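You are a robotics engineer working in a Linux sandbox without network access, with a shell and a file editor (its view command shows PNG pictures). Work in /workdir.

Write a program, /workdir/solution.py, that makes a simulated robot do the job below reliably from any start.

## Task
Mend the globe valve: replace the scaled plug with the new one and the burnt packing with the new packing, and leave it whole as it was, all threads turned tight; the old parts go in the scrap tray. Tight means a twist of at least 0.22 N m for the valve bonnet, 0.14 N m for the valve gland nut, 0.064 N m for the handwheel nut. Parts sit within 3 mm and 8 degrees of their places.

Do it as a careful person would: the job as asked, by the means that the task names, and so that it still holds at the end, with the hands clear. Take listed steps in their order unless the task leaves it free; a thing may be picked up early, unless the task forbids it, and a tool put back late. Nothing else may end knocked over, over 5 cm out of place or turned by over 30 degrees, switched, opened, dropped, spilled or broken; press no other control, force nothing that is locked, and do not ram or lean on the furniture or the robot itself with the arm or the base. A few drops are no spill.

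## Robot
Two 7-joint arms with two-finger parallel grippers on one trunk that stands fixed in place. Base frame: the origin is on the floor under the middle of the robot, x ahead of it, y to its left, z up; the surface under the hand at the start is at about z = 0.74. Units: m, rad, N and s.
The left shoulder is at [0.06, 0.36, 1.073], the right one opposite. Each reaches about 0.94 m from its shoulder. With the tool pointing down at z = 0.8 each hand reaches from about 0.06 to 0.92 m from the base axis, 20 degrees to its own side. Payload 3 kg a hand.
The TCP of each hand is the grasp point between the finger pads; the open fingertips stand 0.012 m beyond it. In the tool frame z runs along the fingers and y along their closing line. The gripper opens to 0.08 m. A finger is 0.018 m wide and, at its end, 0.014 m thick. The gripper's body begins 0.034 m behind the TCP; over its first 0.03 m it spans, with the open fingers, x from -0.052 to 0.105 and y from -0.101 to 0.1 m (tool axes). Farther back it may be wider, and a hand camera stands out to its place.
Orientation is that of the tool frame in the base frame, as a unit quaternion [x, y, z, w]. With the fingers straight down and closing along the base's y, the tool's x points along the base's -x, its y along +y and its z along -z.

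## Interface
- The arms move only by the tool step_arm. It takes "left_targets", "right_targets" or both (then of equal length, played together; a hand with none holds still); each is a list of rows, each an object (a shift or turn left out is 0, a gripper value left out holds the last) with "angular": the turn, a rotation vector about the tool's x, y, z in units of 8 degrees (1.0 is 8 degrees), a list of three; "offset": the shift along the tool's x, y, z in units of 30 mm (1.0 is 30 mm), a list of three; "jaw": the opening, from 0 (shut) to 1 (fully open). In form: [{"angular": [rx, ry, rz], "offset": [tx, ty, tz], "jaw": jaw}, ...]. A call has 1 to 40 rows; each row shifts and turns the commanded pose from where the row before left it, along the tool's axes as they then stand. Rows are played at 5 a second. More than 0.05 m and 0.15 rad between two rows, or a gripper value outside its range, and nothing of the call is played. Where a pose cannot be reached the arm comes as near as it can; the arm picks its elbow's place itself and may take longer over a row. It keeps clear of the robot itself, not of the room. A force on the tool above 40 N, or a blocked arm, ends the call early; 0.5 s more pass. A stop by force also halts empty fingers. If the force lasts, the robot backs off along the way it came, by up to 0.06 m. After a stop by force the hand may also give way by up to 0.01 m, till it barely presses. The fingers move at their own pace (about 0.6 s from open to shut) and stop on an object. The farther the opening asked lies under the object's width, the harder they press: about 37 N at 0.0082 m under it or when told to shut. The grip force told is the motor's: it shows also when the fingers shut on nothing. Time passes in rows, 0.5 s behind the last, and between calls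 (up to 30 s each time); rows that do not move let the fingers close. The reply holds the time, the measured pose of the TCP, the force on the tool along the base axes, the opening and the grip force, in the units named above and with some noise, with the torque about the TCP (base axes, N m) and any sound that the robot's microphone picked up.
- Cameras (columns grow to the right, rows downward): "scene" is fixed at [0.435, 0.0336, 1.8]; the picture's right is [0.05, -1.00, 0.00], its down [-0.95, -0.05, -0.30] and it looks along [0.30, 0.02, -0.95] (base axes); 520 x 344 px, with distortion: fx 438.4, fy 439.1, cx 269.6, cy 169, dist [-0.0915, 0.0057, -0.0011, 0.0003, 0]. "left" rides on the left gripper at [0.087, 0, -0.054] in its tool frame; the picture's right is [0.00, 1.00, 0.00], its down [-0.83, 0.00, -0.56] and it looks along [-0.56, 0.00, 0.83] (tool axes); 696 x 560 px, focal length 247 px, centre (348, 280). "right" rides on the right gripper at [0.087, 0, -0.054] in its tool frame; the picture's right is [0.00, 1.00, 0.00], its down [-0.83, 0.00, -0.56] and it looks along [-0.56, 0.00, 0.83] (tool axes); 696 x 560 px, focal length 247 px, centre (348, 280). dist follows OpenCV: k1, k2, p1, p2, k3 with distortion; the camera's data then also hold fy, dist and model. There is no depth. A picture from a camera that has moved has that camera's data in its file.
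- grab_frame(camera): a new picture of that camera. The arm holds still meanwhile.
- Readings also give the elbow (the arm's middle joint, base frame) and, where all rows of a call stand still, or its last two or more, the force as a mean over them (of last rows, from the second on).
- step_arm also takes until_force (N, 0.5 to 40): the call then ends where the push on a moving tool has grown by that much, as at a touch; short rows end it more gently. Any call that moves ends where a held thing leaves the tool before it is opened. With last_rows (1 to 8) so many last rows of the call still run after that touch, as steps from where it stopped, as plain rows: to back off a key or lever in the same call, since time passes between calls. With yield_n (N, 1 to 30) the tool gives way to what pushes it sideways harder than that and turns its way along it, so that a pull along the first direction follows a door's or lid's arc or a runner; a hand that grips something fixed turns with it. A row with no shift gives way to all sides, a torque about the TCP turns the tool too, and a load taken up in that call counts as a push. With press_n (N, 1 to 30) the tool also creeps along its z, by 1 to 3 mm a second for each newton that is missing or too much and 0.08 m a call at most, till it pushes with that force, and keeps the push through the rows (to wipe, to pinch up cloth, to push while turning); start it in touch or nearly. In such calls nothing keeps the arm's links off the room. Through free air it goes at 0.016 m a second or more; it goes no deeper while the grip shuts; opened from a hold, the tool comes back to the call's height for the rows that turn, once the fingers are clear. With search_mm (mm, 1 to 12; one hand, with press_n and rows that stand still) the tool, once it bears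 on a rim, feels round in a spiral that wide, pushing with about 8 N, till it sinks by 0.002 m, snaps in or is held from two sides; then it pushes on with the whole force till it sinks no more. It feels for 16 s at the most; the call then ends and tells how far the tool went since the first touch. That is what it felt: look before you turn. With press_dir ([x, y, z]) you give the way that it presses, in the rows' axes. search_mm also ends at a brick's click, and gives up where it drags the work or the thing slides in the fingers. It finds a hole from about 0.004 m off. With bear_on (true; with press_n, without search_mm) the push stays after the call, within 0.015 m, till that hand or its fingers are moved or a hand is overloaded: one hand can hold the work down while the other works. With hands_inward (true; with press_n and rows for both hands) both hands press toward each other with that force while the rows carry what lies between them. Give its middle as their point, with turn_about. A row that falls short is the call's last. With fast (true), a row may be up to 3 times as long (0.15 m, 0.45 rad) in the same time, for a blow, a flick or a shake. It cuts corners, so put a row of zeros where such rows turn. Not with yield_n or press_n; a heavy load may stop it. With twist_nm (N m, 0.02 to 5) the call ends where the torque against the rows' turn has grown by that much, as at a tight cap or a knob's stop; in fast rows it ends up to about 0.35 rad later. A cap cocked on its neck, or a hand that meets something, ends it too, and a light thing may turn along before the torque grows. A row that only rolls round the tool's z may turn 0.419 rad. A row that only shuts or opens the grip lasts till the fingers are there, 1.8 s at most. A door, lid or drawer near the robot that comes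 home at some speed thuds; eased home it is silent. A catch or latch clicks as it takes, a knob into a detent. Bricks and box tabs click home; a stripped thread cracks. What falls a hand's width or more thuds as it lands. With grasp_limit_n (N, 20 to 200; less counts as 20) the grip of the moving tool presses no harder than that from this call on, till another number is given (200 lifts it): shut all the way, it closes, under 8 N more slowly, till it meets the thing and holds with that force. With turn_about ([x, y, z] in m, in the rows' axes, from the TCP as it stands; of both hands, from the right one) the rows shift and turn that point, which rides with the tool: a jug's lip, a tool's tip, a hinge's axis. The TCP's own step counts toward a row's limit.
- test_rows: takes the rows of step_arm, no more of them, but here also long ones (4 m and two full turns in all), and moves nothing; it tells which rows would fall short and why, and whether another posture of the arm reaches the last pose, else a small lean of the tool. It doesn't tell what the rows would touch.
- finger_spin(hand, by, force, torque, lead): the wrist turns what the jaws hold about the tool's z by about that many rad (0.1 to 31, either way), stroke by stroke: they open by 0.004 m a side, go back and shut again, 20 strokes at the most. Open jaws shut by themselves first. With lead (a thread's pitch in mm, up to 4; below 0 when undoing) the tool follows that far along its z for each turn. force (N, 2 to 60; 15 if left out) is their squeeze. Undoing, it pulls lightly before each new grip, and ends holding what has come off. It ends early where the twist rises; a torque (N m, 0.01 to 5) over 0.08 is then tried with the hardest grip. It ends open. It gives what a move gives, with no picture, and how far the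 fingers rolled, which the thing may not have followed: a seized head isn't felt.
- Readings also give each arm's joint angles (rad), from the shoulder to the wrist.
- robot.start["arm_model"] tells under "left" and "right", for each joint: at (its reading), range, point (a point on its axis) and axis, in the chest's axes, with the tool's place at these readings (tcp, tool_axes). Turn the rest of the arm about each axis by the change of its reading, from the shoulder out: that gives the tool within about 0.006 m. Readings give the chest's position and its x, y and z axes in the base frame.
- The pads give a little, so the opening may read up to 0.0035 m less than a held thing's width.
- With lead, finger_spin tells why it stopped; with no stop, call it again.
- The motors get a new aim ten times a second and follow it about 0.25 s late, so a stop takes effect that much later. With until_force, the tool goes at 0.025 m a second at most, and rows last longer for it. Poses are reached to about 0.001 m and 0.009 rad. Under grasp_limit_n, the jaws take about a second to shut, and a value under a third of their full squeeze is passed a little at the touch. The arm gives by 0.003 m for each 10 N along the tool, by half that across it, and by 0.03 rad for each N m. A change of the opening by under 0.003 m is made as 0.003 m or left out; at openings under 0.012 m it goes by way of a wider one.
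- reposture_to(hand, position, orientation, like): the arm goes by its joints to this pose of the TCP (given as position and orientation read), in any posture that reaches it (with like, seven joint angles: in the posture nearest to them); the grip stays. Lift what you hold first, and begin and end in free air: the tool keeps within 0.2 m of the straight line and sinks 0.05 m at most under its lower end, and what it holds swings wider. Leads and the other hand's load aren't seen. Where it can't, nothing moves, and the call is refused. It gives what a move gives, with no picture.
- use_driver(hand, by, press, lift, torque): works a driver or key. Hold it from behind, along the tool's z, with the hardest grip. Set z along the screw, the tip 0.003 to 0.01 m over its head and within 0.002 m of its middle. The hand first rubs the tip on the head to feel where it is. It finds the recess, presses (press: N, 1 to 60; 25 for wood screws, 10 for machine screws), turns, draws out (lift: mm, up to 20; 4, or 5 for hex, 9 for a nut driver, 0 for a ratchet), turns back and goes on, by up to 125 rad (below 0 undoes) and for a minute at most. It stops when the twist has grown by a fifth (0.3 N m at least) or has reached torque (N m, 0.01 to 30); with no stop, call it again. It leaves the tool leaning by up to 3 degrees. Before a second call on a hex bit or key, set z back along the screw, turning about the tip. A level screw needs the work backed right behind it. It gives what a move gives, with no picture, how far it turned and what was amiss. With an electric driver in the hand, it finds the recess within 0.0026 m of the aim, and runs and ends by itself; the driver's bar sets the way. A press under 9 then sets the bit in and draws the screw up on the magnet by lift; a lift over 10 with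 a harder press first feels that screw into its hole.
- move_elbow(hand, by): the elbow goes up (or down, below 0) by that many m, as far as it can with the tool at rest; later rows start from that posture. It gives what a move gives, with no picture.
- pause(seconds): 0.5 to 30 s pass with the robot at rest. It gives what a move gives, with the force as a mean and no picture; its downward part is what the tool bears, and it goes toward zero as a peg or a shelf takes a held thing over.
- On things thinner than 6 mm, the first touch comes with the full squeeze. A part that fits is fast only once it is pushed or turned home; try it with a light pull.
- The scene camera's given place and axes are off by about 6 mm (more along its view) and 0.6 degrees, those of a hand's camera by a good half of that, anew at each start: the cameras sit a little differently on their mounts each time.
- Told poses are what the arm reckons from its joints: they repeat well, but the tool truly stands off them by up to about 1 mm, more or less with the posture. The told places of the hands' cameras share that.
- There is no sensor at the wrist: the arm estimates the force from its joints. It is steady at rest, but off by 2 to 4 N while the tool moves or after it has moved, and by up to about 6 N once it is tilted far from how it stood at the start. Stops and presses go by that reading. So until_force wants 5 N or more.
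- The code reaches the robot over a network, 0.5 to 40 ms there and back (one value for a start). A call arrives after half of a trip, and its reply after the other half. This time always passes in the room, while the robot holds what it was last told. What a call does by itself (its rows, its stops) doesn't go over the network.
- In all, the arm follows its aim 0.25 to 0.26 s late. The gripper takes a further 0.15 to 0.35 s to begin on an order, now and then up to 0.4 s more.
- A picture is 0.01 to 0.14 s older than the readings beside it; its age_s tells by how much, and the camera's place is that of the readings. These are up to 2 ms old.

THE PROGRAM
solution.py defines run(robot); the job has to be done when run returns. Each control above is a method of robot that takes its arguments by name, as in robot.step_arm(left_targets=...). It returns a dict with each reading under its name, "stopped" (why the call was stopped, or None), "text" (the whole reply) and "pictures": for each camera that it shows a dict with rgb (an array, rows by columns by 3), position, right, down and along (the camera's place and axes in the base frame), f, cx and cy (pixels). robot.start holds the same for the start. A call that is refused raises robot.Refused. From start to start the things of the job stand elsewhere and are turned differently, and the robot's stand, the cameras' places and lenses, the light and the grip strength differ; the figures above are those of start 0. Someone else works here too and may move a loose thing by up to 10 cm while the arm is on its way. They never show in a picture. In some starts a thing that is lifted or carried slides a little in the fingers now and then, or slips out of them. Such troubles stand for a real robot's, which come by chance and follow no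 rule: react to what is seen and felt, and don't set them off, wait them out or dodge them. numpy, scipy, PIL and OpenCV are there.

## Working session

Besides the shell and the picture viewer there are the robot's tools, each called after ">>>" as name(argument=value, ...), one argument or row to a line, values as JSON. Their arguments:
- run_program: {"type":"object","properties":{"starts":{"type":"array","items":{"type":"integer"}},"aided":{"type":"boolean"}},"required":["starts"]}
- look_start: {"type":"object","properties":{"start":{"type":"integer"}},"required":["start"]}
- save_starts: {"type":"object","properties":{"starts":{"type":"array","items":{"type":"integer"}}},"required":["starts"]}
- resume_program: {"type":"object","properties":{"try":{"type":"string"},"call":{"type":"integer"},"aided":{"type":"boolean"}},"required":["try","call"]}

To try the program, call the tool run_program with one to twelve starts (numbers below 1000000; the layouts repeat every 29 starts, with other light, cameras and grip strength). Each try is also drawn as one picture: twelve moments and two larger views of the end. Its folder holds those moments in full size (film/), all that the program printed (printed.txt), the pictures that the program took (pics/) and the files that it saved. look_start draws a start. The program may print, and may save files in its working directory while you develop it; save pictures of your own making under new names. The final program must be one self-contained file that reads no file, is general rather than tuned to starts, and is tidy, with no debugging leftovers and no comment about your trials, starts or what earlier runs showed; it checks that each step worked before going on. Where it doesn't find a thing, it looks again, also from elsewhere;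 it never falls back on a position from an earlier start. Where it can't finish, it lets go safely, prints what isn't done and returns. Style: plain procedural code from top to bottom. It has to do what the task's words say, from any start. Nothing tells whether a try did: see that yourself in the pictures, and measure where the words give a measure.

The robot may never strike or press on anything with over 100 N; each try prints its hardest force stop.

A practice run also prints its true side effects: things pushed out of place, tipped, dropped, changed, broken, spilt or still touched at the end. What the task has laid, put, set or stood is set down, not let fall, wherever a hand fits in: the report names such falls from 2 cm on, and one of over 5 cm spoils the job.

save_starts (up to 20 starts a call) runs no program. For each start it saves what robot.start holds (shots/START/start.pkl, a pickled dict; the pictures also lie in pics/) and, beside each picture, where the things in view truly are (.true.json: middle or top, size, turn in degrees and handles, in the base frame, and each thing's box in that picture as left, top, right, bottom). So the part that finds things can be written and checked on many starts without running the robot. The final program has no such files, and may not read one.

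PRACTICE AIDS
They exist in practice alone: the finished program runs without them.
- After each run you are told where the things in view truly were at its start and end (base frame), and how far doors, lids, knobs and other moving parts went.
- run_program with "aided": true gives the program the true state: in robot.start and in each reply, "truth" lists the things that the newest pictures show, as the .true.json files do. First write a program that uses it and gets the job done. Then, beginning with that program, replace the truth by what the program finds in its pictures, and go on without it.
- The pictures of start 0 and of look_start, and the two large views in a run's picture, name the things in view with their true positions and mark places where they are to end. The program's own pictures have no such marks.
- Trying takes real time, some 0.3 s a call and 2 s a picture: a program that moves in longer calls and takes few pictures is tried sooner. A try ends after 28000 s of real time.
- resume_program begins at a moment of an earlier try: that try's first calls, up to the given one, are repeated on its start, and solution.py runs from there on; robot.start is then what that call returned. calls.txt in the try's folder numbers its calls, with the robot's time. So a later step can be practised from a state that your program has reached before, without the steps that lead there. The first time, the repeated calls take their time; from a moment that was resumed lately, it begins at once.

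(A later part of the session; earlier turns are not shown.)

```bash
cd /workdir && cat src/f_valve.py src/g_job.py
```

```text
# ---------------------------------------------------------------- work on the valve

def on_axis(height):
    return scene['valve'] + UP * height


def valve_top():
    return max([z + PARTS[name]['tall'] for name, z in fitted.items()] + [BODY_TOP])


def valve_hands():
    """The hands that reach the valve with the tool upright, the right one first."""
    hands = [hand for hand in ('right', 'left') if distance(hand, scene['valve']) < REACH - 0.005]
    return hands or [min(SIDE, key=lambda hand: distance(hand, scene['valve']))]


def over_valve(hand, height, yaw, opening):
    """Brings the hand over the valve, finds the valve's axis afresh and returns the view."""
    pose = make_pose(on_axis(height), yaw)
    if np.linalg.norm(aim[hand][:2] - pose[:2]) < 0.01 and np.hypot(*aim[hand][4:]) < 0.1:
        glide(hand, at_height(aim[hand], pose[2]))
        glide(hand, pose, opening)
    else:
        travel(hand, pose, opening)
    return see_valve(hand)


def hold_wheel(hand):
    """Grips the handwheel from the side, so that the spindle cannot turn."""
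    yaw = -SIDE[hand] * np.radians(80)
    pose = make_pose(on_axis(0.158) - 0.003 * heading(yaw), yaw, np.radians(84))
    above = shifted(pose, UP * 0.05 - 0.03 * heading(yaw))
    travel(hand, at_height(above, TRAVEL + 0.06), 0.08)
    glide(hand, above)
    see_valve(hand)
    pose[:3] = on_axis(0.158) - 0.003 * heading(yaw)
    glide(hand, shifted(pose, UP * 0.02))
    link['holding'] = hand
    if feel(hand, pose, force=10, step=0.004):
        raise Setback('something is in the way of the hand that holds the wheel')
    if abs(set_jaws(hand, 0) - PARTS['wheel']['jaws']) > 0.004:
        raise Setback('the wheel is not in the fingers')


def release_wheel():
    hand = link['holding']
    if hand:
        go_home(OTHER[hand])
        set_jaws(hand, 0.08)
        link['holding'] = None
        glide(hand, shifted(aim[hand], UP * 0.03 - 0.07 * heading(aim[hand][3])))
        go_home(hand)


def stroke_ends(hand):
    """The smallest and the greatest yaw that the wrist's last joint allows here."""
    now = reading(hand, 'joint angles')[6]
    low, high = link['roll range'][hand]
    return sorted(aim[hand][3] + SIDE[hand] * (angle - now) for angle in (low + 0.3, high - 0.3))


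def roll_poses(hand, start, end, height, climb):
    return [make_pose(on_axis(height + climb * k), start + (end - start) * k) for k in (0, 1)]


def orbit_poses(hand, start, end, height, climb):
    """The tilted hand circles the bonnet's neck, with the spindle between its palm and its camera."""
    poses = []
    for k in np.linspace(0, 1, int(np.ceil(abs(end - start) / 0.26)) + 1):
        toward = start + (end - start) * k
        point = on_axis(height + climb * k) - 0.003 * heading(toward)
        poses.append(make_pose(point, toward - SIDE[hand] * np.pi, np.radians(38), toward))
    return poses


def unscrew(hand, name, poses_for, start, end):
    """Turns a part, stroke by stroke, till it follows a light pull. It ends in the fingers."""
    (turns, pitch), size, share = THREADS[name], PARTS[name], (end - start) / TURN
    shut, wide = jaw_row(0), jaw_row(size['jaws'] + 0.012)
    set_jaws(hand, 0)
    for stroke in range(int(2.2 * turns / share)):
        if abs(reading(hand, 'opening') - size['jaws']) > 0.0035:
            raise Setback(f'the fingers are not on the {name}')
        climb = np.clip(size['seat'] + turns * pitch - fitted[name], 0, pitch * share)
        poses = poses_for(hand, start, end, fitted[name] + size['grip'], climb)
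        move(hand, *poses[1:], turn=0.4 if stroke else 0.2, fast=True)
        fitted[name] += climb
        if fitted[name] > size['seat'] + 0.85 * turns * pitch:
            move(hand, shifted(poses[-1], UP * 0.0045), step=0.0023, after=[{}, {}])
            if tool(hand)[0][2] - poses[-1][2] > 0.003:
                return
            move(hand, poses[-1])
        back = poses_for(hand, end, start, fitted[name] + size['grip'], 0)
        move(hand, *back[1:], turn=0.42, before=[wide], after=[shut], fast=True)
    raise Setback(f'the {name} does not come off its thread')


def descend_on(hand, name, yaw):
    """Brings the open fingers down round a part on the valve."""
    height = max(fitted[name] + PARTS[name]['grip'], LOWEST_OVER_SPINDLE if 'spindle' in fitted else 0.0)
    over_valve(hand, valve_top() + 0.03, bearing(hand, scene['valve']), clearing(name))
    if abs(yaw - aim[hand][3]) > 0.3:
        glide(hand, make_pose(aim[hand][:3], yaw))
    glide(hand, make_pose(on_axis(height + 0.012), yaw))
    if feel(hand, make_pose(on_axis(height), yaw), force=8, step=0.004):
        if aim[hand][2] > on_axis(height)[2] + 0.002:
            lose(name, scene['valve'])
            raise Setback(f'something is in the way of the fingers at the {name}')
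    if name == 'washer':    # the fingertips feel for the wheel's rim, to stay just clear of its spokes
        touched = feel(hand, shifted(aim[hand], -UP * 0.006), step=0.001)
        move(hand, shifted(aim[hand], UP * (0.001 if touched else 0.006)))


def draw_off(hand):
    """Lifts the held part straight up till it is clear of the valve; one that sticks is lowered back."""
    name, start = held[hand]['name'], aim[hand]
    lift = on_axis(valve_top() + 0.008 + 0.025 * (name == 'spindle'))[2] - held_foot(hand)[2]
    try:
        if feel(hand, shifted(start, UP * max(lift, 0.005)), force=14, step=0.005):
            play(hand, [{}, {}])
            raise Caught(f'the {name} is caught on the valve')
    except Setback:
        held.pop(hand, None)
        lose(name, scene['valve'])
        feel(hand, at_height(aim[hand], start[2]), step=0.003)
        set_jaws(hand, clearing(name))
        raise


def unscrew_from_above(hand, name):
    yaw = mid_yaw(hand, scene['valve']) - 2.3
    descend_on(hand, name, yaw)
    unscrew(hand, name, roll_poses, yaw, stroke_ends(hand)[1])
    close_on(hand, name, tool(hand)[0] - UP * PARTS[name]['grip'], np.eye(3))
    draw_off(hand)


def lift_off(hand, name):
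    descend_on(hand, name, bearing(hand, scene['valve']))
    close_on(hand, name, on_axis(fitted[name]), np.eye(3))
    draw_off(hand)


def unscrew_bonnet():
    """Undoes the bonnet and leaves it resting on its thread."""
    hand = valve_hands()[0]
    height, ahead = fitted['bonnet'] + PARTS['bonnet']['grip'], bearing(hand, scene['valve'])
    over_valve(hand, SPINDLE_TIP + 0.03, ahead, 0.046)
    rise(hand)
    untwist(hand, 0.3)
    while True:
        start, end = sorted([ahead + SIDE[hand] * scene['orbit'], ahead - SIDE[hand] * np.radians(10)])
        poses = orbit_poses(hand, start, end, height, 0)
        behind = shifted(poses[0], -0.04 * heading(start) + UP * 0.01)
        scene['orbit'] = max(scene['orbit'] - 0.2, 0.8)
        if scene['orbit'] == 0.8 or reachable(hand, at_height(behind, TRAVEL), behind, *poses):
            break
    travel(hand, behind)
    glide(hand, shifted(poses[0], -0.012 * heading(start)))
    try:
        if feel(hand, poses[0], force=8, step=0.004):
            raise Setback('something is in the way of the fingers at the bonnet')
        unscrew(hand, 'bonnet', orbit_poses, start, end)
        feel(hand, shifted(aim[hand], -UP * 0.008))
    finally:
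        set_jaws(hand, 0.046)
        glide(hand, shifted(aim[hand], UP * 0.01 - 0.065 * axes_of(aim[hand])[:, 2] * [1, 1, 0]))
        glide(hand, make_pose([*aim[hand][:2], TRAVEL], aim[hand][3]))
    for name in fitted.keys() & {'bonnet', 'old packing'}:
        fitted[name] = PARTS[name]['seat'] + BONNET_LIFT


def lower_onto(hand, rest, mouth, yaw):
    """Lowers the held part onto the valve till its foot is at the rest height; it stays in the fingers."""
    name = held[hand]['name']
    travel(hand, carrying_pose(hand, on_axis(mouth + 0.025), bearing(hand, scene['valve'])))
    see_held(hand, see_valve(hand))
    if abs(standing_tilt(held[hand]['axes'][:, 2])) > 0.12:
        raise Setback(f'the {name} has swung in the fingers')
    goal = carrying_pose(hand, on_axis(rest - 0.003), yaw)
    if 'spindle' in fitted:
        goal[2] = max(goal[2], on_axis(LOWEST_OVER_SPINDLE)[2])
    if abs(yaw - aim[hand][3]) > 0.6:
        glide(hand, at_height(goal, aim[hand][2]))
    glide(hand, carrying_pose(hand, on_axis(mouth + 0.006), yaw))
    for nudge in range(12):
        aside = 0.0008 * np.sqrt(nudge) * heading(yaw + 2.4 * nudge)
        if nudge:
            move(hand, shifted(aim[hand], UP * 0.003), at_height(shifted(goal, aside), aim[hand][2] + 0.003))
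        if not feel(hand, shifted(goal, aside), step=0.003) or held_foot(hand)[2] < on_axis(rest + 0.003)[2]:
            return
    raise Setback(f'the {name} does not go onto the valve')


def screw_down(hand, name, turns, pitch):
    """Runs the held part down its thread to a little short of its seat."""
    start, end, size = stroke_ends(hand)[0], aim[hand][3], PARTS[name]
    share, height = (end - start) / TURN, held_foot(hand)[2] - TABLE - 0.0008
    shut, wide = jaw_row(0), jaw_row(size['jaws'] + 0.012)
    move(hand, *[carrying_pose(hand, on_axis(height - pitch * share * k), end - share * TURN * k)
                 for k in np.linspace(0, 1, 15)[1:]], turn=0.4, fast=True)
    del held[hand]
    done = share
    while True:
        fitted[name] = size['seat'] + pitch * (turns - done)
        share = min(share, turns - 0.15 - done)
        if share < 0.01:
            break
        first, last = roll_poses(hand, end, end - share * TURN, fitted[name] + size['grip'] - 0.0005, -pitch * share)
        move(hand, first, turn=0.42, before=[wide], after=[shut], fast=True)
        move(hand, last, turn=0.4, fast=True)
        done += share
    move(hand, make_pose(aim[hand][:3], (start + end) / 2), turn=0.42, before=[wide], fast=True)


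def tighten(hand, name, torque):
    """Twists a part on till it stands still under the torque, or gives no more than the pads do three times over."""
    if abs(set_jaws(hand, 0) - PARTS[name]['jaws']) > 0.004:
        lose(name, scene['valve'])
        raise Setback(f'the fingers are not on the {name}')
    firm = 0
    for _ in range(16):
        text = call('finger_spin', hand=hand, by=7, force=30, torque=torque, lead=1000 * THREADS[name][1])['text']
        adopt_measured(hand)
        told = re.search(r'fingers rolled: *(-?[\d.]+)', text)
        rolled = abs(float(told[1])) if told and 'torque asked' in text else np.inf
        firm = firm + 1 if rolled < 0.45 else 0
        if rolled < 0.1 or firm == 3:
            return
        move(hand, at_height(aim[hand], on_axis(PARTS[name]['seat'] + PARTS[name]['grip'])[2]))
    raise Setback(f'the {name} does not get tight')


def square_spindle():
    """Turns the spindle's square in line with the valve by pinching it between the flat pads."""
    hand = valve_hands()[0]
    ahead = bearing(hand, scene['valve'])
    see_valve_yaw([over_valve(hand, SPINDLE_TIP + 0.03, ahead, 0.022)])
    yaw = ahead + wrap(scene['valve yaw'] - ahead, np.pi / 2)
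    glide(hand, make_pose(on_axis(SPINDLE_TIP + 0.016), yaw))
    if feel(hand, make_pose(on_axis(0.1695), yaw), force=8, step=0.005):
        raise Setback('something is in the way of the fingers at the spindle')
    for twist in (0.5, -0.5, 0.25):
        if set_jaws(hand, 0) < 0.0083:
            move(hand, make_pose(on_axis(0.1695), yaw), after=[jaw_row(0.022)])
            return
        move(hand, make_pose(on_axis(0.1695), yaw + twist), before=[jaw_row(0.022)])
    raise Setback('the square of the spindle does not line up')


# ---------------------------------------------------------------- the job

def take_off(hand, name):
    """Gets a part off the valve and into a hand."""
    if name == 'nut':
        hold_wheel(OTHER[hand])
    try:
        if name in THREADS:
            unscrew_from_above(hand, name)
        else:
            lift_off(hand, name)
    except Caught:
        if name == 'spindle' and seen_on_valve(name):
            unscrew_bonnet()
        raise
    release_wheel()


def remove(name):
    if name in fitted:
        hand = valve_hands()[0]
        take_off(hand, name)
        set_down(hand, free_spot([hand]))


def scrap(name, end):
    """Takes an old part off the valve and sets it down in one end of the tray."""
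    carriers = [hand for hand in ('right', 'left') if distance(hand, scene['tray'][0]) < REACH - 0.02]
    carriers = carriers or [min(SIDE, key=lambda hand: distance(hand, scene['tray'][0]))]
    if name in fitted:
        hand = ([hand for hand in valve_hands() if hand in carriers] + valve_hands())[0]
        take_off(hand, name)
        if hand not in carriers:
            set_down(hand, free_spot(SIDE))
    if name in loose and not scrapped(name):
        hand = fetch(name, carriers, upright=False)
    if not held:
        return
    middle = scene['tray'][0]
    yaw = bearing(hand, middle)
    travel(hand, make_pose(middle + UP * 0.23 - 0.03 * heading(yaw), yaw))
    view = look(hand)
    if not find_tray([view], middle, 0.16):
        lost['tray'] = middle
        raise Setback('the tray is not where it was')
    middle, yaw = scene['tray']
    set_down(hand, np.array([*(middle + 0.02 * end * heading(yaw))[:2], FLOORS['tray']]), view)
    if not scrapped(name):
        raise Setback(f'the {name} is not in the tray')


def scrapped(name):
    return name in loose and in_tray(middle_of(name, loose[name]['foot'], loose[name]['axes']))


def gather_scrap():
    """Makes sure that the old parts are in the tray."""
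    for name, end in (('old packing', 1), ('old plug', -1)):
        if name not in loose:
            search_table(name)
        if name not in loose:
            raise Missing(f'the {name} has not been found')
        if not scrapped(name):
            scrap(name, end)


def check_seated(name, rest):
    """Looks whether a part has gone home on the valve; one that stands too high is taken off again."""
    lose(name, scene['valve'])
    if not (seen_on_valve(name) or felt_on_valve(name)) or name not in fitted:
        raise Setback(f'the {name} is not on the valve')
    if fitted[name] > rest + 0.004:
        remove(name)
        raise Setback(f'the {name} did not go home')
    note_fitted(name, rest)


def refit(name, mouth):
    """Puts a part on the valve that needs no turning."""
    rest = rest_height(name)
    if name not in fitted:
        if name == 'wheel':
            square_spindle()
        hand = fetch(name, valve_hands())
        yaw = bearing(hand, scene['valve'])
        if name == 'wheel':
            spokes = DOWN @ held[hand]['axes'][:, 0]
            yaw += wrap(scene['valve yaw'] - np.arctan2(spokes[1], spokes[0]) - yaw, np.pi / 2)
        lower_onto(hand, rest, mouth, yaw)
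        let_go(hand)
        note_fitted(name, rest)
    check_seated(name, rest)


def screw_on(name, turns, torque):
    """Puts a nut on its thread, runs it down and tightens it."""
    hand, seat = valve_hands()[0], PARTS[name]['seat']
    rest = rest_height(name) + THREADS[name][0] * THREADS[name][1]
    if name not in fitted:
        fetch(name, [hand])
    if name == 'nut':
        hold_wheel(OTHER[hand])
    if name in fitted:
        fitted[name] = seat
        descend_on(hand, name, mid_yaw(hand, scene['valve']))
    else:
        lower_onto(hand, rest, SPINDLE_TIP, mid_yaw(hand, scene['valve']) + 2.3)
        screw_down(hand, name, turns, (rest - seat) / turns)
    tighten(hand, name, torque)
    fitted.update({part: PARTS[part]['seat'] for part in fitted})
    release_wheel()
    check_seated(name, seat)


def persist(task, step, *arguments):
    """Carries out one step of the job, and begins it again after a setback."""
    setbacks = []
    while len(setbacks) < 12 and sum(isinstance(setback, Missing) for setback in setbacks) < 3:
        try:
            if setbacks:
                make_safe()
            for name in sorted(lost, key=lambda name: name != 'valve'):
                search(name)
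            return step(*arguments)
        except Setback as setback:
            print(f'Setback while trying to {task}: {setback}.')
            setbacks.append(setback)
    raise Setback(f'could not {task}')


STEPS = [
    ('find the valve and its spares', survey),
    ('take off the handwheel nut', remove, 'nut'),
    ('take off the washer', remove, 'washer'),
    ('take off the handwheel', remove, 'wheel'),
    ('take off the gland nut', remove, 'gland'),
    ('take off the gland follower', remove, 'follower'),
    ('undo the bonnet', unscrew_bonnet),
    ('scrap the burnt packing', scrap, 'old packing', 1),
    ('lift out the bonnet and the spindle', remove, 'spindle'),
    ('scrap the scaled plug', scrap, 'old plug', -1),
    ('fit the new plug', refit, 'new plug', BODY_TOP),
    ('fit the spindle and the bonnet', refit, 'spindle', 0.118),
    ('fit the new packing', refit, 'new packing', SPINDLE_TIP),
    ('fit the gland follower', refit, 'follower', SPINDLE_TIP),
    ('tighten the gland nut and, through it, the bonnet', screw_on, 'gland', 8, 0.33),
    ('fit the handwheel', refit, 'wheel', SPINDLE_TIP),
    ('fit the washer', refit, 'washer', SPINDLE_TIP),
    ('tighten the handwheel nut', screw_on, 'nut', 6, 0.13),
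    ('have both old parts in the tray', gather_scrap),
]


def withdraw():
    """Lets go of everything and takes both hands away."""
    for _ in range(3):
        try:
            make_safe()
            for hand in SIDE:
                go_home(hand)
            return
        except Setback as setback:
            print(f'Setback while drawing back: {setback}.')


def run(robot):
    start = robot.start
    chest, chest_axes = np.array(start['chest position']), np.array(start['chest axes'])
    for store in (link, aim, command, held, loose, lost, fitted, opinions, cameras, scene):
        store.clear()
    link.update(robot=robot, readings=start, home=set(SIDE), holding=None)
    link['shoulder'] = {hand: chest + start['arm_model'][hand]['point'][0] @ chest_axes for hand in SIDE}
    link['roll range'] = {hand: start['arm_model'][hand]['range'][6] for hand in SIDE}
    for hand in SIDE:
        adopt_measured(hand)
    fitted.update({name: part['seat'] for name, part in PARTS.items() if 'new' not in name})
    scene.update({'blocked': [], 'orbit': np.radians(100), 'valve yaw': 0.0})
    for index, step in enumerate(STEPS):
        try:
            persist(*step)
        except Setback:
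            print('Not done: ' + '; '.join(task for task, *_ in STEPS[index:]) + '.')
            break
    else:
        print('The valve is mended.')
    withdraw()
```

```bash
cd /workdir && cat src/z_dev.py dev/build.sh dev/sum2.sh dev/drop.py dev/ed.py; ls dev
```

```text
# ---- development hooks
import builtins, pickle, time, json, os, traceback, functools
np.set_printoptions(precision=4, suppress=True, linewidth=220)
LOG = open('log.txt', 'a')
def log(*a): builtins.print(*a, file=LOG, flush=True)
def print(*a): log('!!', *a)
KNOWN, COUNT, DEPTH, LAST = {}, [0], [0], {}
CFG = json.load(open('/workdir/dev/cfg.json'))
NAMES = {'nut': 'handwheel nut', 'wheel': 'red handwheel', 'gland': 'valve gland nut', 'follower': 'gland follower', 'old packing': 'burnt packing', 'washer': 'wheel washer',
         'new packing': 'new packing', 'bonnet': 'valve bonnet', 'spindle': 'valve spindle', 'old plug': 'scaled plug', 'new plug': 'new plug'}
_call = call
def call(control, **a):
    if COUNT[0] == 0:
        for t in link['robot'].start.get('truth', []): KNOWN[t['name']] = t
    try: r = _call(control, **a)
    except Setback as e: log('   refused', e); raise
    COUNT[0] += 1
    for t in r.get('truth', []): KNOWN[t['name']] = t
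    ind = ' ' * DEPTH[0]
    if control == 'test_rows':
        if 'fall short' in r['text']: log(ind, f'#{COUNT[0]} test', r['text'][:150])
        return r
    if control == 'pause': return r
    h = a.get('hand') or a.get('camera') or ('left' if 'left_targets' in a else 'right')
    if control == 'grab_frame':
        pic = r['pictures'][h]; n = f'p{COUNT[0]:04d}'
        cv2.imwrite(n + '.png', pic['rgb'][..., ::-1])
        st = {k: v for k, v in link['readings'].items() if k not in ('pictures', 'text', 'arm_model', 'truth')}
        tag = ' '.join(f.name for f in traceback.extract_stack()[-12:-1] if f.name not in ('g', 'persist', 'run', 'look'))
        pickle.dump(dict(pic={k: v for k, v in pic.items() if k != 'rgb'}, state=st, hand=h, tag=tag, known=dict(KNOWN), held=held, loose=loose, fitted=fitted, lost=lost, settled=True,
                         holding=link['holding'], shoulder=link['shoulder'], cameras=cameras, scene={k: v for k, v in scene.items() if k not in ('bare', 'first views')}), open(n + '.pkl', 'wb'))
        log(ind, f'#{COUNT[0]} pic {h}')
        return r
    p, R = tool(h)
    o = {k: v for k, v in a.items() if 'targets' not in k and k not in ('hand', 'fast', 'position', 'orientation', 'like')}
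    rows = a.get(h + '_targets', []); q = r[h + '_joint angles']
    log(ind, f"#{COUNT[0]} [{r['time']:.0f}] {h[0]} {control[:4]} n={len(rows)} {o or ''} p={p} yaw={np.degrees(aim[h][3]):.0f} t={np.degrees(np.hypot(*aim[h][4:])):.0f} d={((p-aim[h][:3])*1000).round(1)} F={r[h+'_contact_force']} Mz={r[h+'_moment'][2]} w={r[h+'_opening']} q3={q[2]:.1f} q7={q[6]:.1f}")
    for l in r['text'].split('\n'):
        if not l.startswith(('time', 'left_', 'right_', 'chest', 'left joints', 'right joints', 'stops so far')): log(ind, '     |', l.replace("the force on the tool changed by as much as was asked; the commanded pose now lies on the row's line, as far along as the tool got", 'touch'))
    return r
def traced(f):
    @functools.wraps(f)
    def g(*a, **k):
        log(' ' * DEPTH[0] + '>', f.__name__, *[x for x in a if isinstance(x, (str, float, int))], f"t={link['readings']['time']:.0f}")
        DEPTH[0] += 1
        try: return f(*a, **k)
        except Setback as e: log(' ' * DEPTH[0] + '< Setback', f.__name__, e); raise
        finally: DEPTH[0] -= 1
    return g
for _n in 'survey hold_wheel release_wheel unscrew unscrew_bonnet unscrew_from_above lift_off draw_off set_down fetch pick_up lower_onto screw_down tighten square_spindle search search_table inspect seen_on_valve felt_on_valve make_safe'.split():
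    globals()[_n] = traced(globals()[_n])
def watch(name, report):
    f = globals()[name]
    def g(*a, **k):
        r = f(*a, **k)
        try: report(r, *a, **k)
        except Exception as e: log('   (report)', name, repr(e))
        return r
    globals()[name] = g
def mm(v): return (1000 * np.array(v)).round(1)
def off(name, foot, axes):
    t = KNOWN.get(NAMES[name])
    return '-' if not t else f"err={mm(middle_of(name, foot, axes) - t['centre'])} tilt={np.degrees(np.arccos(np.clip(axes[2, 2], -1, 1))):.0f}/{t['tilt']}"
watch('refine', lambda r, v, n, *a: LAST.setdefault('loose', []).append(round(float(r[0]), 2)))
watch('fit_valve', lambda r, *a: LAST.update(valve=r[0]))
watch('fit_rigid', lambda r, *a: LAST.update(rigid=r[0]))
watch('see_loose', lambda r, v, n, near: log('@L', n, bool(r), sorted(LAST.pop('loose', []))[-2:], *((off(n, loose[n]['foot'], loose[n]['axes']), loose[n]['floor']) if r else ())))
watch('likely_places', lambda r, v, n, *a: len(v) > 1 and (LAST.pop('loose', 0), log('@P', n, [(round(float(f[0]), 2), *f[1][:2].round(3).tolist(), int(np.degrees(f[2]))) for f, *_ in r[:4]])))
watch('see_valve', lambda r, h: log('@V', round(LAST['valve'], 2), scene['valve'][:2], mm(scene['valve'] - KNOWN['globe valve body']['centre'])[:2] if KNOWN else ''))
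watch('see_valve_yaw', lambda r, v: log('@Y', round(LAST['rigid'], 2), round(np.degrees(scene['valve yaw'])), KNOWN.get('globe valve body', {}).get('yaw', -90) + 90))
watch('find_tray', lambda r, *a: log('@T', r, scene['tray'], KNOWN.get('scrap tray', {}).get('centre')))
watch('find_leaflet', lambda r, *a: log('@F', round(LAST['rigid'], 2), scene.get('leaflet'), KNOWN.get('globe valve leaflet', {}).get('centre')))
watch('height_on_valve', lambda r, v, n: log('@H', n, r and mm(r - rest_height(n)), LAST.get('height'), KNOWN and r and mm(r + TABLE - KNOWN[NAMES[n]]['foot_top_z'][0])))
watch('see_held', lambda r, h, v: log('@G', held[h]['name'], mm(held[h]['foot']), round(np.degrees(standing_tilt(held[h]['axes'][:, 2])), 1), off(held[h]['name'], held_foot(h), tool(h)[1] @ held[h]['axes'])))
_see_held = see_held
def see_held(h, v):
    log('@g', held[h]['name'], mm(held[h]['foot']), off(held[h]['name'], held_foot(h), tool(h)[1] @ held[h]['axes'])); _see_held(h, v)
_persist = persist
STEP = [0]
STORES = ('aim', 'command', 'held', 'loose', 'lost', 'fitted', 'scene', 'cameras', 'KNOWN')
def persist(task, step, *a):
    STEP[0] += 1
    res = CFG.get('resume')
    if res:
        k = CFG['step']
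        if STEP[0] < k: return
        if STEP[0] == k:
            st = pickle.load(open(f'/workdir/runs/{res}/state{k}.pkl', 'rb'))
            for n in STORES: globals()[n].clear(); globals()[n].update(st[n])
            link.update(st['link']); COUNT[0] = st['count']
            scene['first views'] = pickle.load(open(f'/workdir/runs/{res}/state2.pkl', 'rb'))['scene']['first views']
    if STEP[0] > CFG.get('last', 99) or STEP[0] in CFG.get('skip', []): return
    st = {n: globals()[n] for n in STORES}
    if STEP[0] > 2: st['scene'] = {k: v for k, v in scene.items() if k != 'first views'}
    st.update(link={k: v for k, v in link.items() if k not in ('robot', 'readings')}, count=COUNT[0])
    pickle.dump(st, open(f'state{STEP[0]}.pkl', 'wb'))
    log(f"=== step {STEP[0]} {task} call={COUNT[0]} t={link['readings']['time']:.0f}")
    return _persist(task, step, *a)
if CFG.get('extra'): exec(open('/workdir/dev/' + CFG['extra']).read())
_run = run
def run(robot):
    if 'arm_model' not in robot.start:
        s0 = pickle.load(open('/workdir/shots/0/start.pkl', 'rb'))
        robot.start['arm_model'] = s0['arm_model']
    try: _run(robot)
    except Exception: log('Error', traceback.format_exc()); builtins.print(traceback.format_exc()[-150:])
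    for n, t in KNOWN.items():
        if 'centre' in t: log('END', n, t['centre'], t.get('yaw'), t.get('tilt'))
cd /workdir/src
F="a_head.py b_motion.py c_room.py d_see.py d_find.py d_search.py e_handle.py f_valve.py g_job.py"
case "$1" in
dev) cat $F z_dev.py > ../solution.py;;
final) cat $F > ../solution.py;;
esac
python /workdir/dev/lint.py
cd /workdir; date; for d in runs/$1_*; do echo == $d $(grep "=== step" $d/log.txt | tail -1 | sed 's/=== step \([0-9]*\).* t=/\1:/'); grep -n "!!\|Error\|refused\|@DROP" $d/log.txt | grep -v "slipped in the fingers" | sed 's/!! Setback while trying to [^:]*://; s/!! Not done.*/NOT DONE/; s/@DROP /@/; s/(the readings.*//' | awk -F: '{k=$0; sub(/^[0-9]*:/,"",k); if (k==p) {n++} else {if (n) printf "(+%d) ", n; n=0; printf "%s:%s | ", $1, substr(k,1,70)}; p=k} END {print ""}' | cut -c1-${2:-900}; done
RNG = np.random.default_rng()
FUSE, DROPS = {}, {}
_close_on = close_on
def close_on(hand, name, *a):
    _close_on(hand, name, *a)
    FUSE.pop(hand, None)
    if RNG.random() < CFG.get('p', 0.45) and DROPS.get(STEP[0], 0) < CFG.get('most', 1) and name in CFG.get('which', PARTS):
        FUSE[hand] = int(RNG.integers(3, 13 if name in loose or tool(hand)[0][2] < 0.84 and 'plug' not in name else 30))
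_call2 = call
def call(control, **a):
    hand = 'left' if 'left_targets' in a else 'right'
    inside = {f.name for f in traceback.extract_stack()}
    if control == 'step_arm' and hand in held and hand in FUSE and not inside & {'screw_down', 'let_go'} and not ('feel' in inside and 'draw_off' not in inside):
        rows = a[hand + '_targets']
        if FUSE[hand] >= len(rows):
            FUSE[hand] -= len(rows)
        else:
            k = FUSE.pop(hand); DROPS[STEP[0]] = DROPS.get(STEP[0], 0) + 1
            rows = [dict(r) for r in rows[:k + 3]]
            rows[k].update(jaw_row(held[hand]['width'] + 0.012))
            a[hand + '_targets'] = rows + [{}, {}, {}, {'jaw': 0}, {}]
            log('@DROP', held[hand]['name'])
            r = dict(_call2(control, **a)); r['stopped'] = 'the held thing left the tool'
            r['text'] = r['text'].replace("row's line", '')
            return r
    return _call2(control, **a)
def sub(f,*pairs):
    f='/workdir/src/'+f
    s=open(f).read()
    for a,b in pairs:
        assert s.count(a)==1,(s.count(a),a)
        s=s.replace(a,b)
    open(f,'w').write(s)
def fn(f,name,new):
    """replaces a whole top-level function"""
    import re
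    f='/workdir/src/'+f; s=open(f).read()
    m=re.search(r'^def '+name+r'\(.*?(?=\n\n\n|\Z)',s,re.S|re.M); assert m,name
    if new: s=s[:m.start()]+new.strip('\n')+('\n' if m.end()==len(s) else '')+s[m.end():]
    else: s=s[:m.start()]+s[m.end()+3:]
    open(f,'w').write(s)
at.py
br.sh
build.sh
cal1.py
cfg.json
col.py
collect.py
cons.py
crop.py
drop.py
ds.pkl
ds.py
ed.py
full.py
hough.py
hshow.py
kin.py
lay.py
lib0.py
lib1.py
lib2.py
lint.py
mont.py
pad1.py
pad2.py
pad3.py
prof.py
rect.py
sum.sh
sum2.sh
t1.py
t10.py
t11.py
t12.py
t13.py
t14.pkl
t14.py
t15.py
t16.py
t17.pkl
t17.py
t18.py
t19.py
t2.py
t20.py
t21.pkl
t21.py
t22.py
t3.py
t4.py
t5.py
t6.py
t7.py
t8.py
t9.py
track.py
tt.sh
vl.py
```

```bash
cd /workdir && echo '{}' > dev/cfg.json && sed -n 1,60p dev/t21.py && grep -n "out of reach" runs/04*/log.txt | head -20 && grep -n "finger_spin\|fing " runs/041_start68/log.txt | tail -22 | cut -c1-220
```

```text
# t21.py names : caches rival fits with their dashes' strengths for tuning the stance choice
import sys,pickle; sys.path.insert(0,'/workdir/dev')
import vl, numpy as np
from multiprocessing import Pool
G=vl.solution()
if len(sys.argv)>2: exec(sys.argv[2],G)
def one(item):
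    run,n,name,t=item; d,v=vl.get(G,run,n); vl.bare(G,run); c=np.array(t['centre']); G['loose'].pop(name,None)
    v=G['unexplained'](v,name); rng=np.random.default_rng(n)
    fits=[G['refine'](v,name,f) for f in G['fit_loose']([v],name,c+[*rng.uniform(-0.006,0.006,2),0],0.014)[:8]]
    out=[]; cls='up' if t['tilt']<12 or t['tilt']>168 and name in G['REVERSIBLE'] else 'flip' if t['tilt']>168 else 'lying'
    for f in fits:
        foot,axes=G['resting'](name,*f[1:]); ax=axes[:,2]
        if G['apart'](f[1],c)>0.008: continue
        px=G['project'](v,G['part_outline'](v,name,foot,axes)@axes.T+foot)
        st=(G['sample'](v['edges'],px.mean(1))[:,:2]*G['normals_of'](px)[1]).sum(1)
        gr=(G['sample'](v['grain'],px.mean(1))*G['normals_of'](px)[1]).sum(1)
        w=np.linalg.norm(px[:,0]-px[:,1],axis=1)*G['sample'](v['clear'],px.mean(1))
        mine='up' if ax[2]>0.9 or ax[2]<-0.9 and name in G['REVERSIBLE'] else 'flip' if ax[2]<-0.9 else 'lying'
        h=np.degrees(np.arctan2(ax[1],ax[0]))
        good=mine==cls and (cls!='lying' or abs((h-t['yaw']+45)%90-45)<15)
        out.append(dict(score=f[0],st=st,gr=gr,w=w,tint=G['tint'](v,name,foot,axes),good=good,mine=mine,h=h,scale=v['focal']*G['PARTS'][name]['wide']/np.linalg.norm(v['eye']-c)))
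    return run,n,name,cls,out
if __name__=='__main__':
    ds=[i for i in pickle.load(open('/workdir/dev/ds.pkl','rb')) if i[2] in sys.argv[1].split(',')]
    with Pool(2) as p: R=p.map(one,ds,4)
    pickle.dump(R,open('/workdir/dev/t21.pkl','wb')); print(len(R))
runs/040_start53/log.txt:641:        | right hand out of reach, approached as far as the arm can: row 2 (row 2: joint 6 at its end (1 is at the shoulder); short by 0.013 m and 0.0 rad)
runs/040_start53/log.txt:642:  < Setback set_down the right arm did not get through: out of reach
runs/040_start53/log.txt:643: < Setback fetch the right arm did not get through: out of reach
runs/040_start53/log.txt:644:!! Setback while trying to fit the new packing: the right arm did not get through: out of reach.
runs/040_start54/log.txt:969:         | right hand out of reach, approached as far as the arm can: row 1 (row 1: the arm would meet the robot's body; short by 0.038 m and 0.0 rad)
runs/040_start54/log.txt:970:   < Setback inspect the right arm did not get through: out of reach
runs/040_start54/log.txt:971:  < Setback search_table the right arm did not get through: out of reach
runs/040_start54/log.txt:972: < Setback search the right arm did not get through: out of reach
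runs/040_start54/log.txt:973:!! Setback while trying to fit the new packing: the right arm did not get through: out of reach.
runs/041_start60/log.txt:404:         | left hand out of reach, approached as far as the arm can: row 1 (row 1: the arm would meet the robot's body; short by 0.028 m and 0.0 rad)
runs/041_start60/log.txt:405:   < Setback inspect the left arm did not get through: out of reach
runs/041_start60/log.txt:406:  < Setback search_table the left arm did not get through: out of reach
runs/041_start60/log.txt:407: < Setback search the left arm did not get through: out of reach
runs/041_start60/log.txt:408:!! Setback while trying to scrap the burnt packing: the left arm did not get through: out of reach.
runs/041_start66/log.txt:821:         | right hand out of reach, approached as far as the arm can: row 2 (row 2: joint 2, 4 at its end (1 is at the shoulder); short by 0.006 m and 0.0 rad)
runs/041_start66/log.txt:822:   < Setback inspect the right arm did not get through: out of reach
runs/041_start66/log.txt:823:  < Setback search_table the right arm did not get through: out of reach
runs/041_start66/log.txt:824: < Setback search the right arm did not get through: out of reach
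runs/041_start66/log.txt:825:!! Setback while trying to fit the new packing: the right arm did not get through: out of reach.
runs/041_start66/log.txt:894:         | right hand out of reach, approached as far as the arm can: row 2 (row 2: joint 2, 4 at its end (1 is at the shoulder); short by 0.006 m and 0.0 rad)
1269:  #1095 [1509] r fing n=0 {'by': 7, 'force': 30, 'torque': 0.13, 'lead': 0.8} p=[ 0.6939 -0.1314  0.9234] yaw=146 t=1 d=[ 0.   0.  -0.1] F=[-0.1, -1.2, 1.0] Mz=0.05 w=0.0 q3=0.5 q7=-2.0
1274:  #1097 [1512] r fing n=0 {'by': 7, 'force': 30, 'torque': 0.13, 'lead': 0.8} p=[ 0.6939 -0.1314  0.9234] yaw=146 t=1 d=[ 0.   0.  -0.1] F=[-0.1, -1.2, 1.0] Mz=0.05 w=0.0 q3=0.5 q7=-2.0
1279:  #1099 [1514] r fing n=0 {'by': 7, 'force': 30, 'torque': 0.13, 'lead': 0.8} p=[ 0.6939 -0.1314  0.9234] yaw=146 t=1 d=[ 0.   0.  -0.1] F=[0.0, -1.3, 1.0] Mz=0.05 w=0.0 q3=0.5 q7=-2.0
1284:  #1101 [1517] r fing n=0 {'by': 7, 'force': 30, 'torque': 0.13, 'lead': 0.8} p=[ 0.694  -0.1316  0.9245] yaw=146 t=1 d=[ 0.1 -0.2  1. ] F=[0.5, -0.6, 1.1] Mz=0.07 w=0.0 q3=0.5 q7=-2.0
1318:  #1130 [1575] r fing n=0 {'by': 7, 'force': 30, 'torque': 0.13, 'lead': 0.8} p=[ 0.6802 -0.1209  0.9237] yaw=66 t=0 d=[-0.  -0.2  0.2] F=[0.9, -0.1, 1.1] Mz=0.07 w=0.0261 q3=0.3 q7=0.1
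1322:  #1132 [1602] r fing n=0 {'by': 7, 'force': 30, 'torque': 0.13, 'lead': 0.8} p=[ 0.6825 -0.1217  0.9224] yaw=25 t=1 d=[ 2.3 -0.8 -1.1] F=[-0.7, 0.1, 0.9] Mz=0.06 w=0.0032 q3=0.5 q7=-1.1
1327:  #1134 [1618] r fing n=0 {'by': 7, 'force': 30, 'torque': 0.13, 'lead': 0.8} p=[ 0.6819 -0.1207  0.923 ] yaw=95 t=0 d=[-0.6  1.  -0.5] F=[1.3, -2.0, 1.6] Mz=0.03 w=0.01 q3=0.3 q7=0.2
1332:  #1136 [1678] r fing n=0 {'by': 7, 'force': 30, 'torque': 0.13, 'lead': 0.8} p=[ 0.6814 -0.1208  0.9262] yaw=13 t=1 d=[-0.5 -0.1  2.7] F=[1.3, -1.1, 2.4] Mz=0.05 w=0.01 q3=0.5 q7=-1.6
1336:  #1138 [1710] r fing n=0 {'by': 7, 'force': 30, 'torque': 0.13, 'lead': 0.8} p=[ 0.6812 -0.1208  0.9236] yaw=125 t=1 d=[-0.2  0.   0.1] F=[0.3, 0.7, 1.6] Mz=-0.04 w=0.0089 q3=0.4 q7=-1.0
1340:  #1140 [1742] r fing n=0 {'by': 7, 'force': 30, 'torque': 0.13, 'lead': 0.8} p=[ 0.6807 -0.121   0.9235] yaw=84 t=2 d=[-0.5 -0.2  0. ] F=[-0.1, -0.2, 0.8] Mz=0.0 w=0.01 q3=0.2 q7=-0.3
1344:  #1142 [1774] r fing n=0 {'by': 7, 'force': 30, 'torque': 0.13, 'lead': 0.8} p=[ 0.6815 -0.1204  0.924 ] yaw=43 t=2 d=[0.8 0.6 0.5] F=[1.0, 0.3, 1.2] Mz=0.1 w=0.01 q3=-0.0 q7=0.3
1348:  #1144 [1805] r fing n=0 {'by': 7, 'force': 30, 'torque': 0.13, 'lead': 0.8} p=[ 0.6813 -0.1208  0.9234] yaw=1 t=2 d=[-0.2 -0.4 -0.1] F=[0.8, -0.8, 2.0] Mz=0.06 w=0.0089 q3=-0.1 q7=1.0
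1352:  #1146 [1839] r fing n=0 {'by': 7, 'force': 30, 'torque': 0.13, 'lead': 0.8} p=[ 0.6813 -0.1209  0.9232] yaw=-40 t=2 d=[ 0.  -0.1 -0.3] F=[0.4, -0.1, 0.8] Mz=0.05 w=0.01 q3=-0.3 q7=1.7
1356:  #1148 [1878] r fing n=0 {'by': 7, 'force': 30, 'torque': 0.13, 'lead': 0.8} p=[ 0.6812 -0.121   0.9248] yaw=-81 t=1 d=[-0.1 -0.1  1.3] F=[0.1, 0.4, 1.5] Mz=0.07 w=0.01 q3=0.0 q7=0.3
1361:  #1150 [1922] r fing n=0 {'by': 7, 'force': 30, 'torque': 0.13, 'lead': 0.8} p=[ 0.681  -0.1205  0.9248] yaw=3 t=1 d=[-0.2  0.5  1.3] F=[1.0, 0.8, 1.6] Mz=0.01 w=0.01 q3=-0.0 q7=-1.9
1365:  #1152 [1955] r fing n=0 {'by': 7, 'force': 30, 'torque': 0.13, 'lead': 0.8} p=[ 0.6809 -0.1202  0.9241] yaw=126 t=1 d=[-0.1  0.3  0.6] F=[0.6, 0.4, 0.3] Mz=0.06 w=0.01 q3=-0.3 q7=1.9
1369:  #1154 [1999] r fing n=0 {'by': 7, 'force': 30, 'torque': 0.13, 'lead': 0.8} p=[ 0.6812 -0.1195  0.924 ] yaw=-95 t=1 d=[0.3 0.7 0.5] F=[0.7, -1.2, 1.0] Mz=0.15 w=0.01 q3=-0.1 q7=-0.2
1373:  #1156 [2031] r fing n=0 {'by': 7, 'force': 30, 'torque': 0.13, 'lead': 0.8} p=[ 0.6809 -0.12    0.9244] yaw=31 t=2 d=[-0.3 -0.5  0.9] F=[1.3, 0.5, 1.8] Mz=0.15 w=0.0103 q3=-0.1 q7=0.5
1377:  #1158 [2064] r fing n=0 {'by': 7, 'force': 30, 'torque': 0.13, 'lead': 0.8} p=[ 0.6798 -0.1198  0.9238] yaw=-10 t=2 d=[-1.1  0.2  0.3] F=[0.8, -0.6, 0.7] Mz=0.03 w=0.01 q3=-0.2 q7=1.2
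1381:  #1160 [2106] r fing n=0 {'by': 7, 'force': 30, 'torque': 0.13, 'lead': 0.8} p=[ 0.6818 -0.121   0.9245] yaw=-52 t=2 d=[ 2.  -1.2  1. ] F=[0.9, 0.6, 2.1] Mz=0.19 w=0.01 q3=-0.1 q7=0.9
1606:  #1368 [2392] r fing n=0 {'by': 7, 'force': 30, 'torque': 0.13, 'lead': 0.8} p=[ 0.682  -0.1219  0.9228] yaw=77 t=0 d=[ 0.7 -0.5 -0.3] F=[0.4, 1.0, 1.1] Mz=0.09 w=0.0271 q3=1.4 q7=0.0
1611:  #1370 [2404] r fing n=0 {'by': 7, 'force': 30, 'torque': 0.13, 'lead': 0.8} p=[ 0.682  -0.1222  0.9239] yaw=54 t=1 d=[ 0.  -0.3  0.4] F=[0.6, 0.7, 1.4] Mz=-0.01 w=0.0262 q3=1.4 q7=0.0
```

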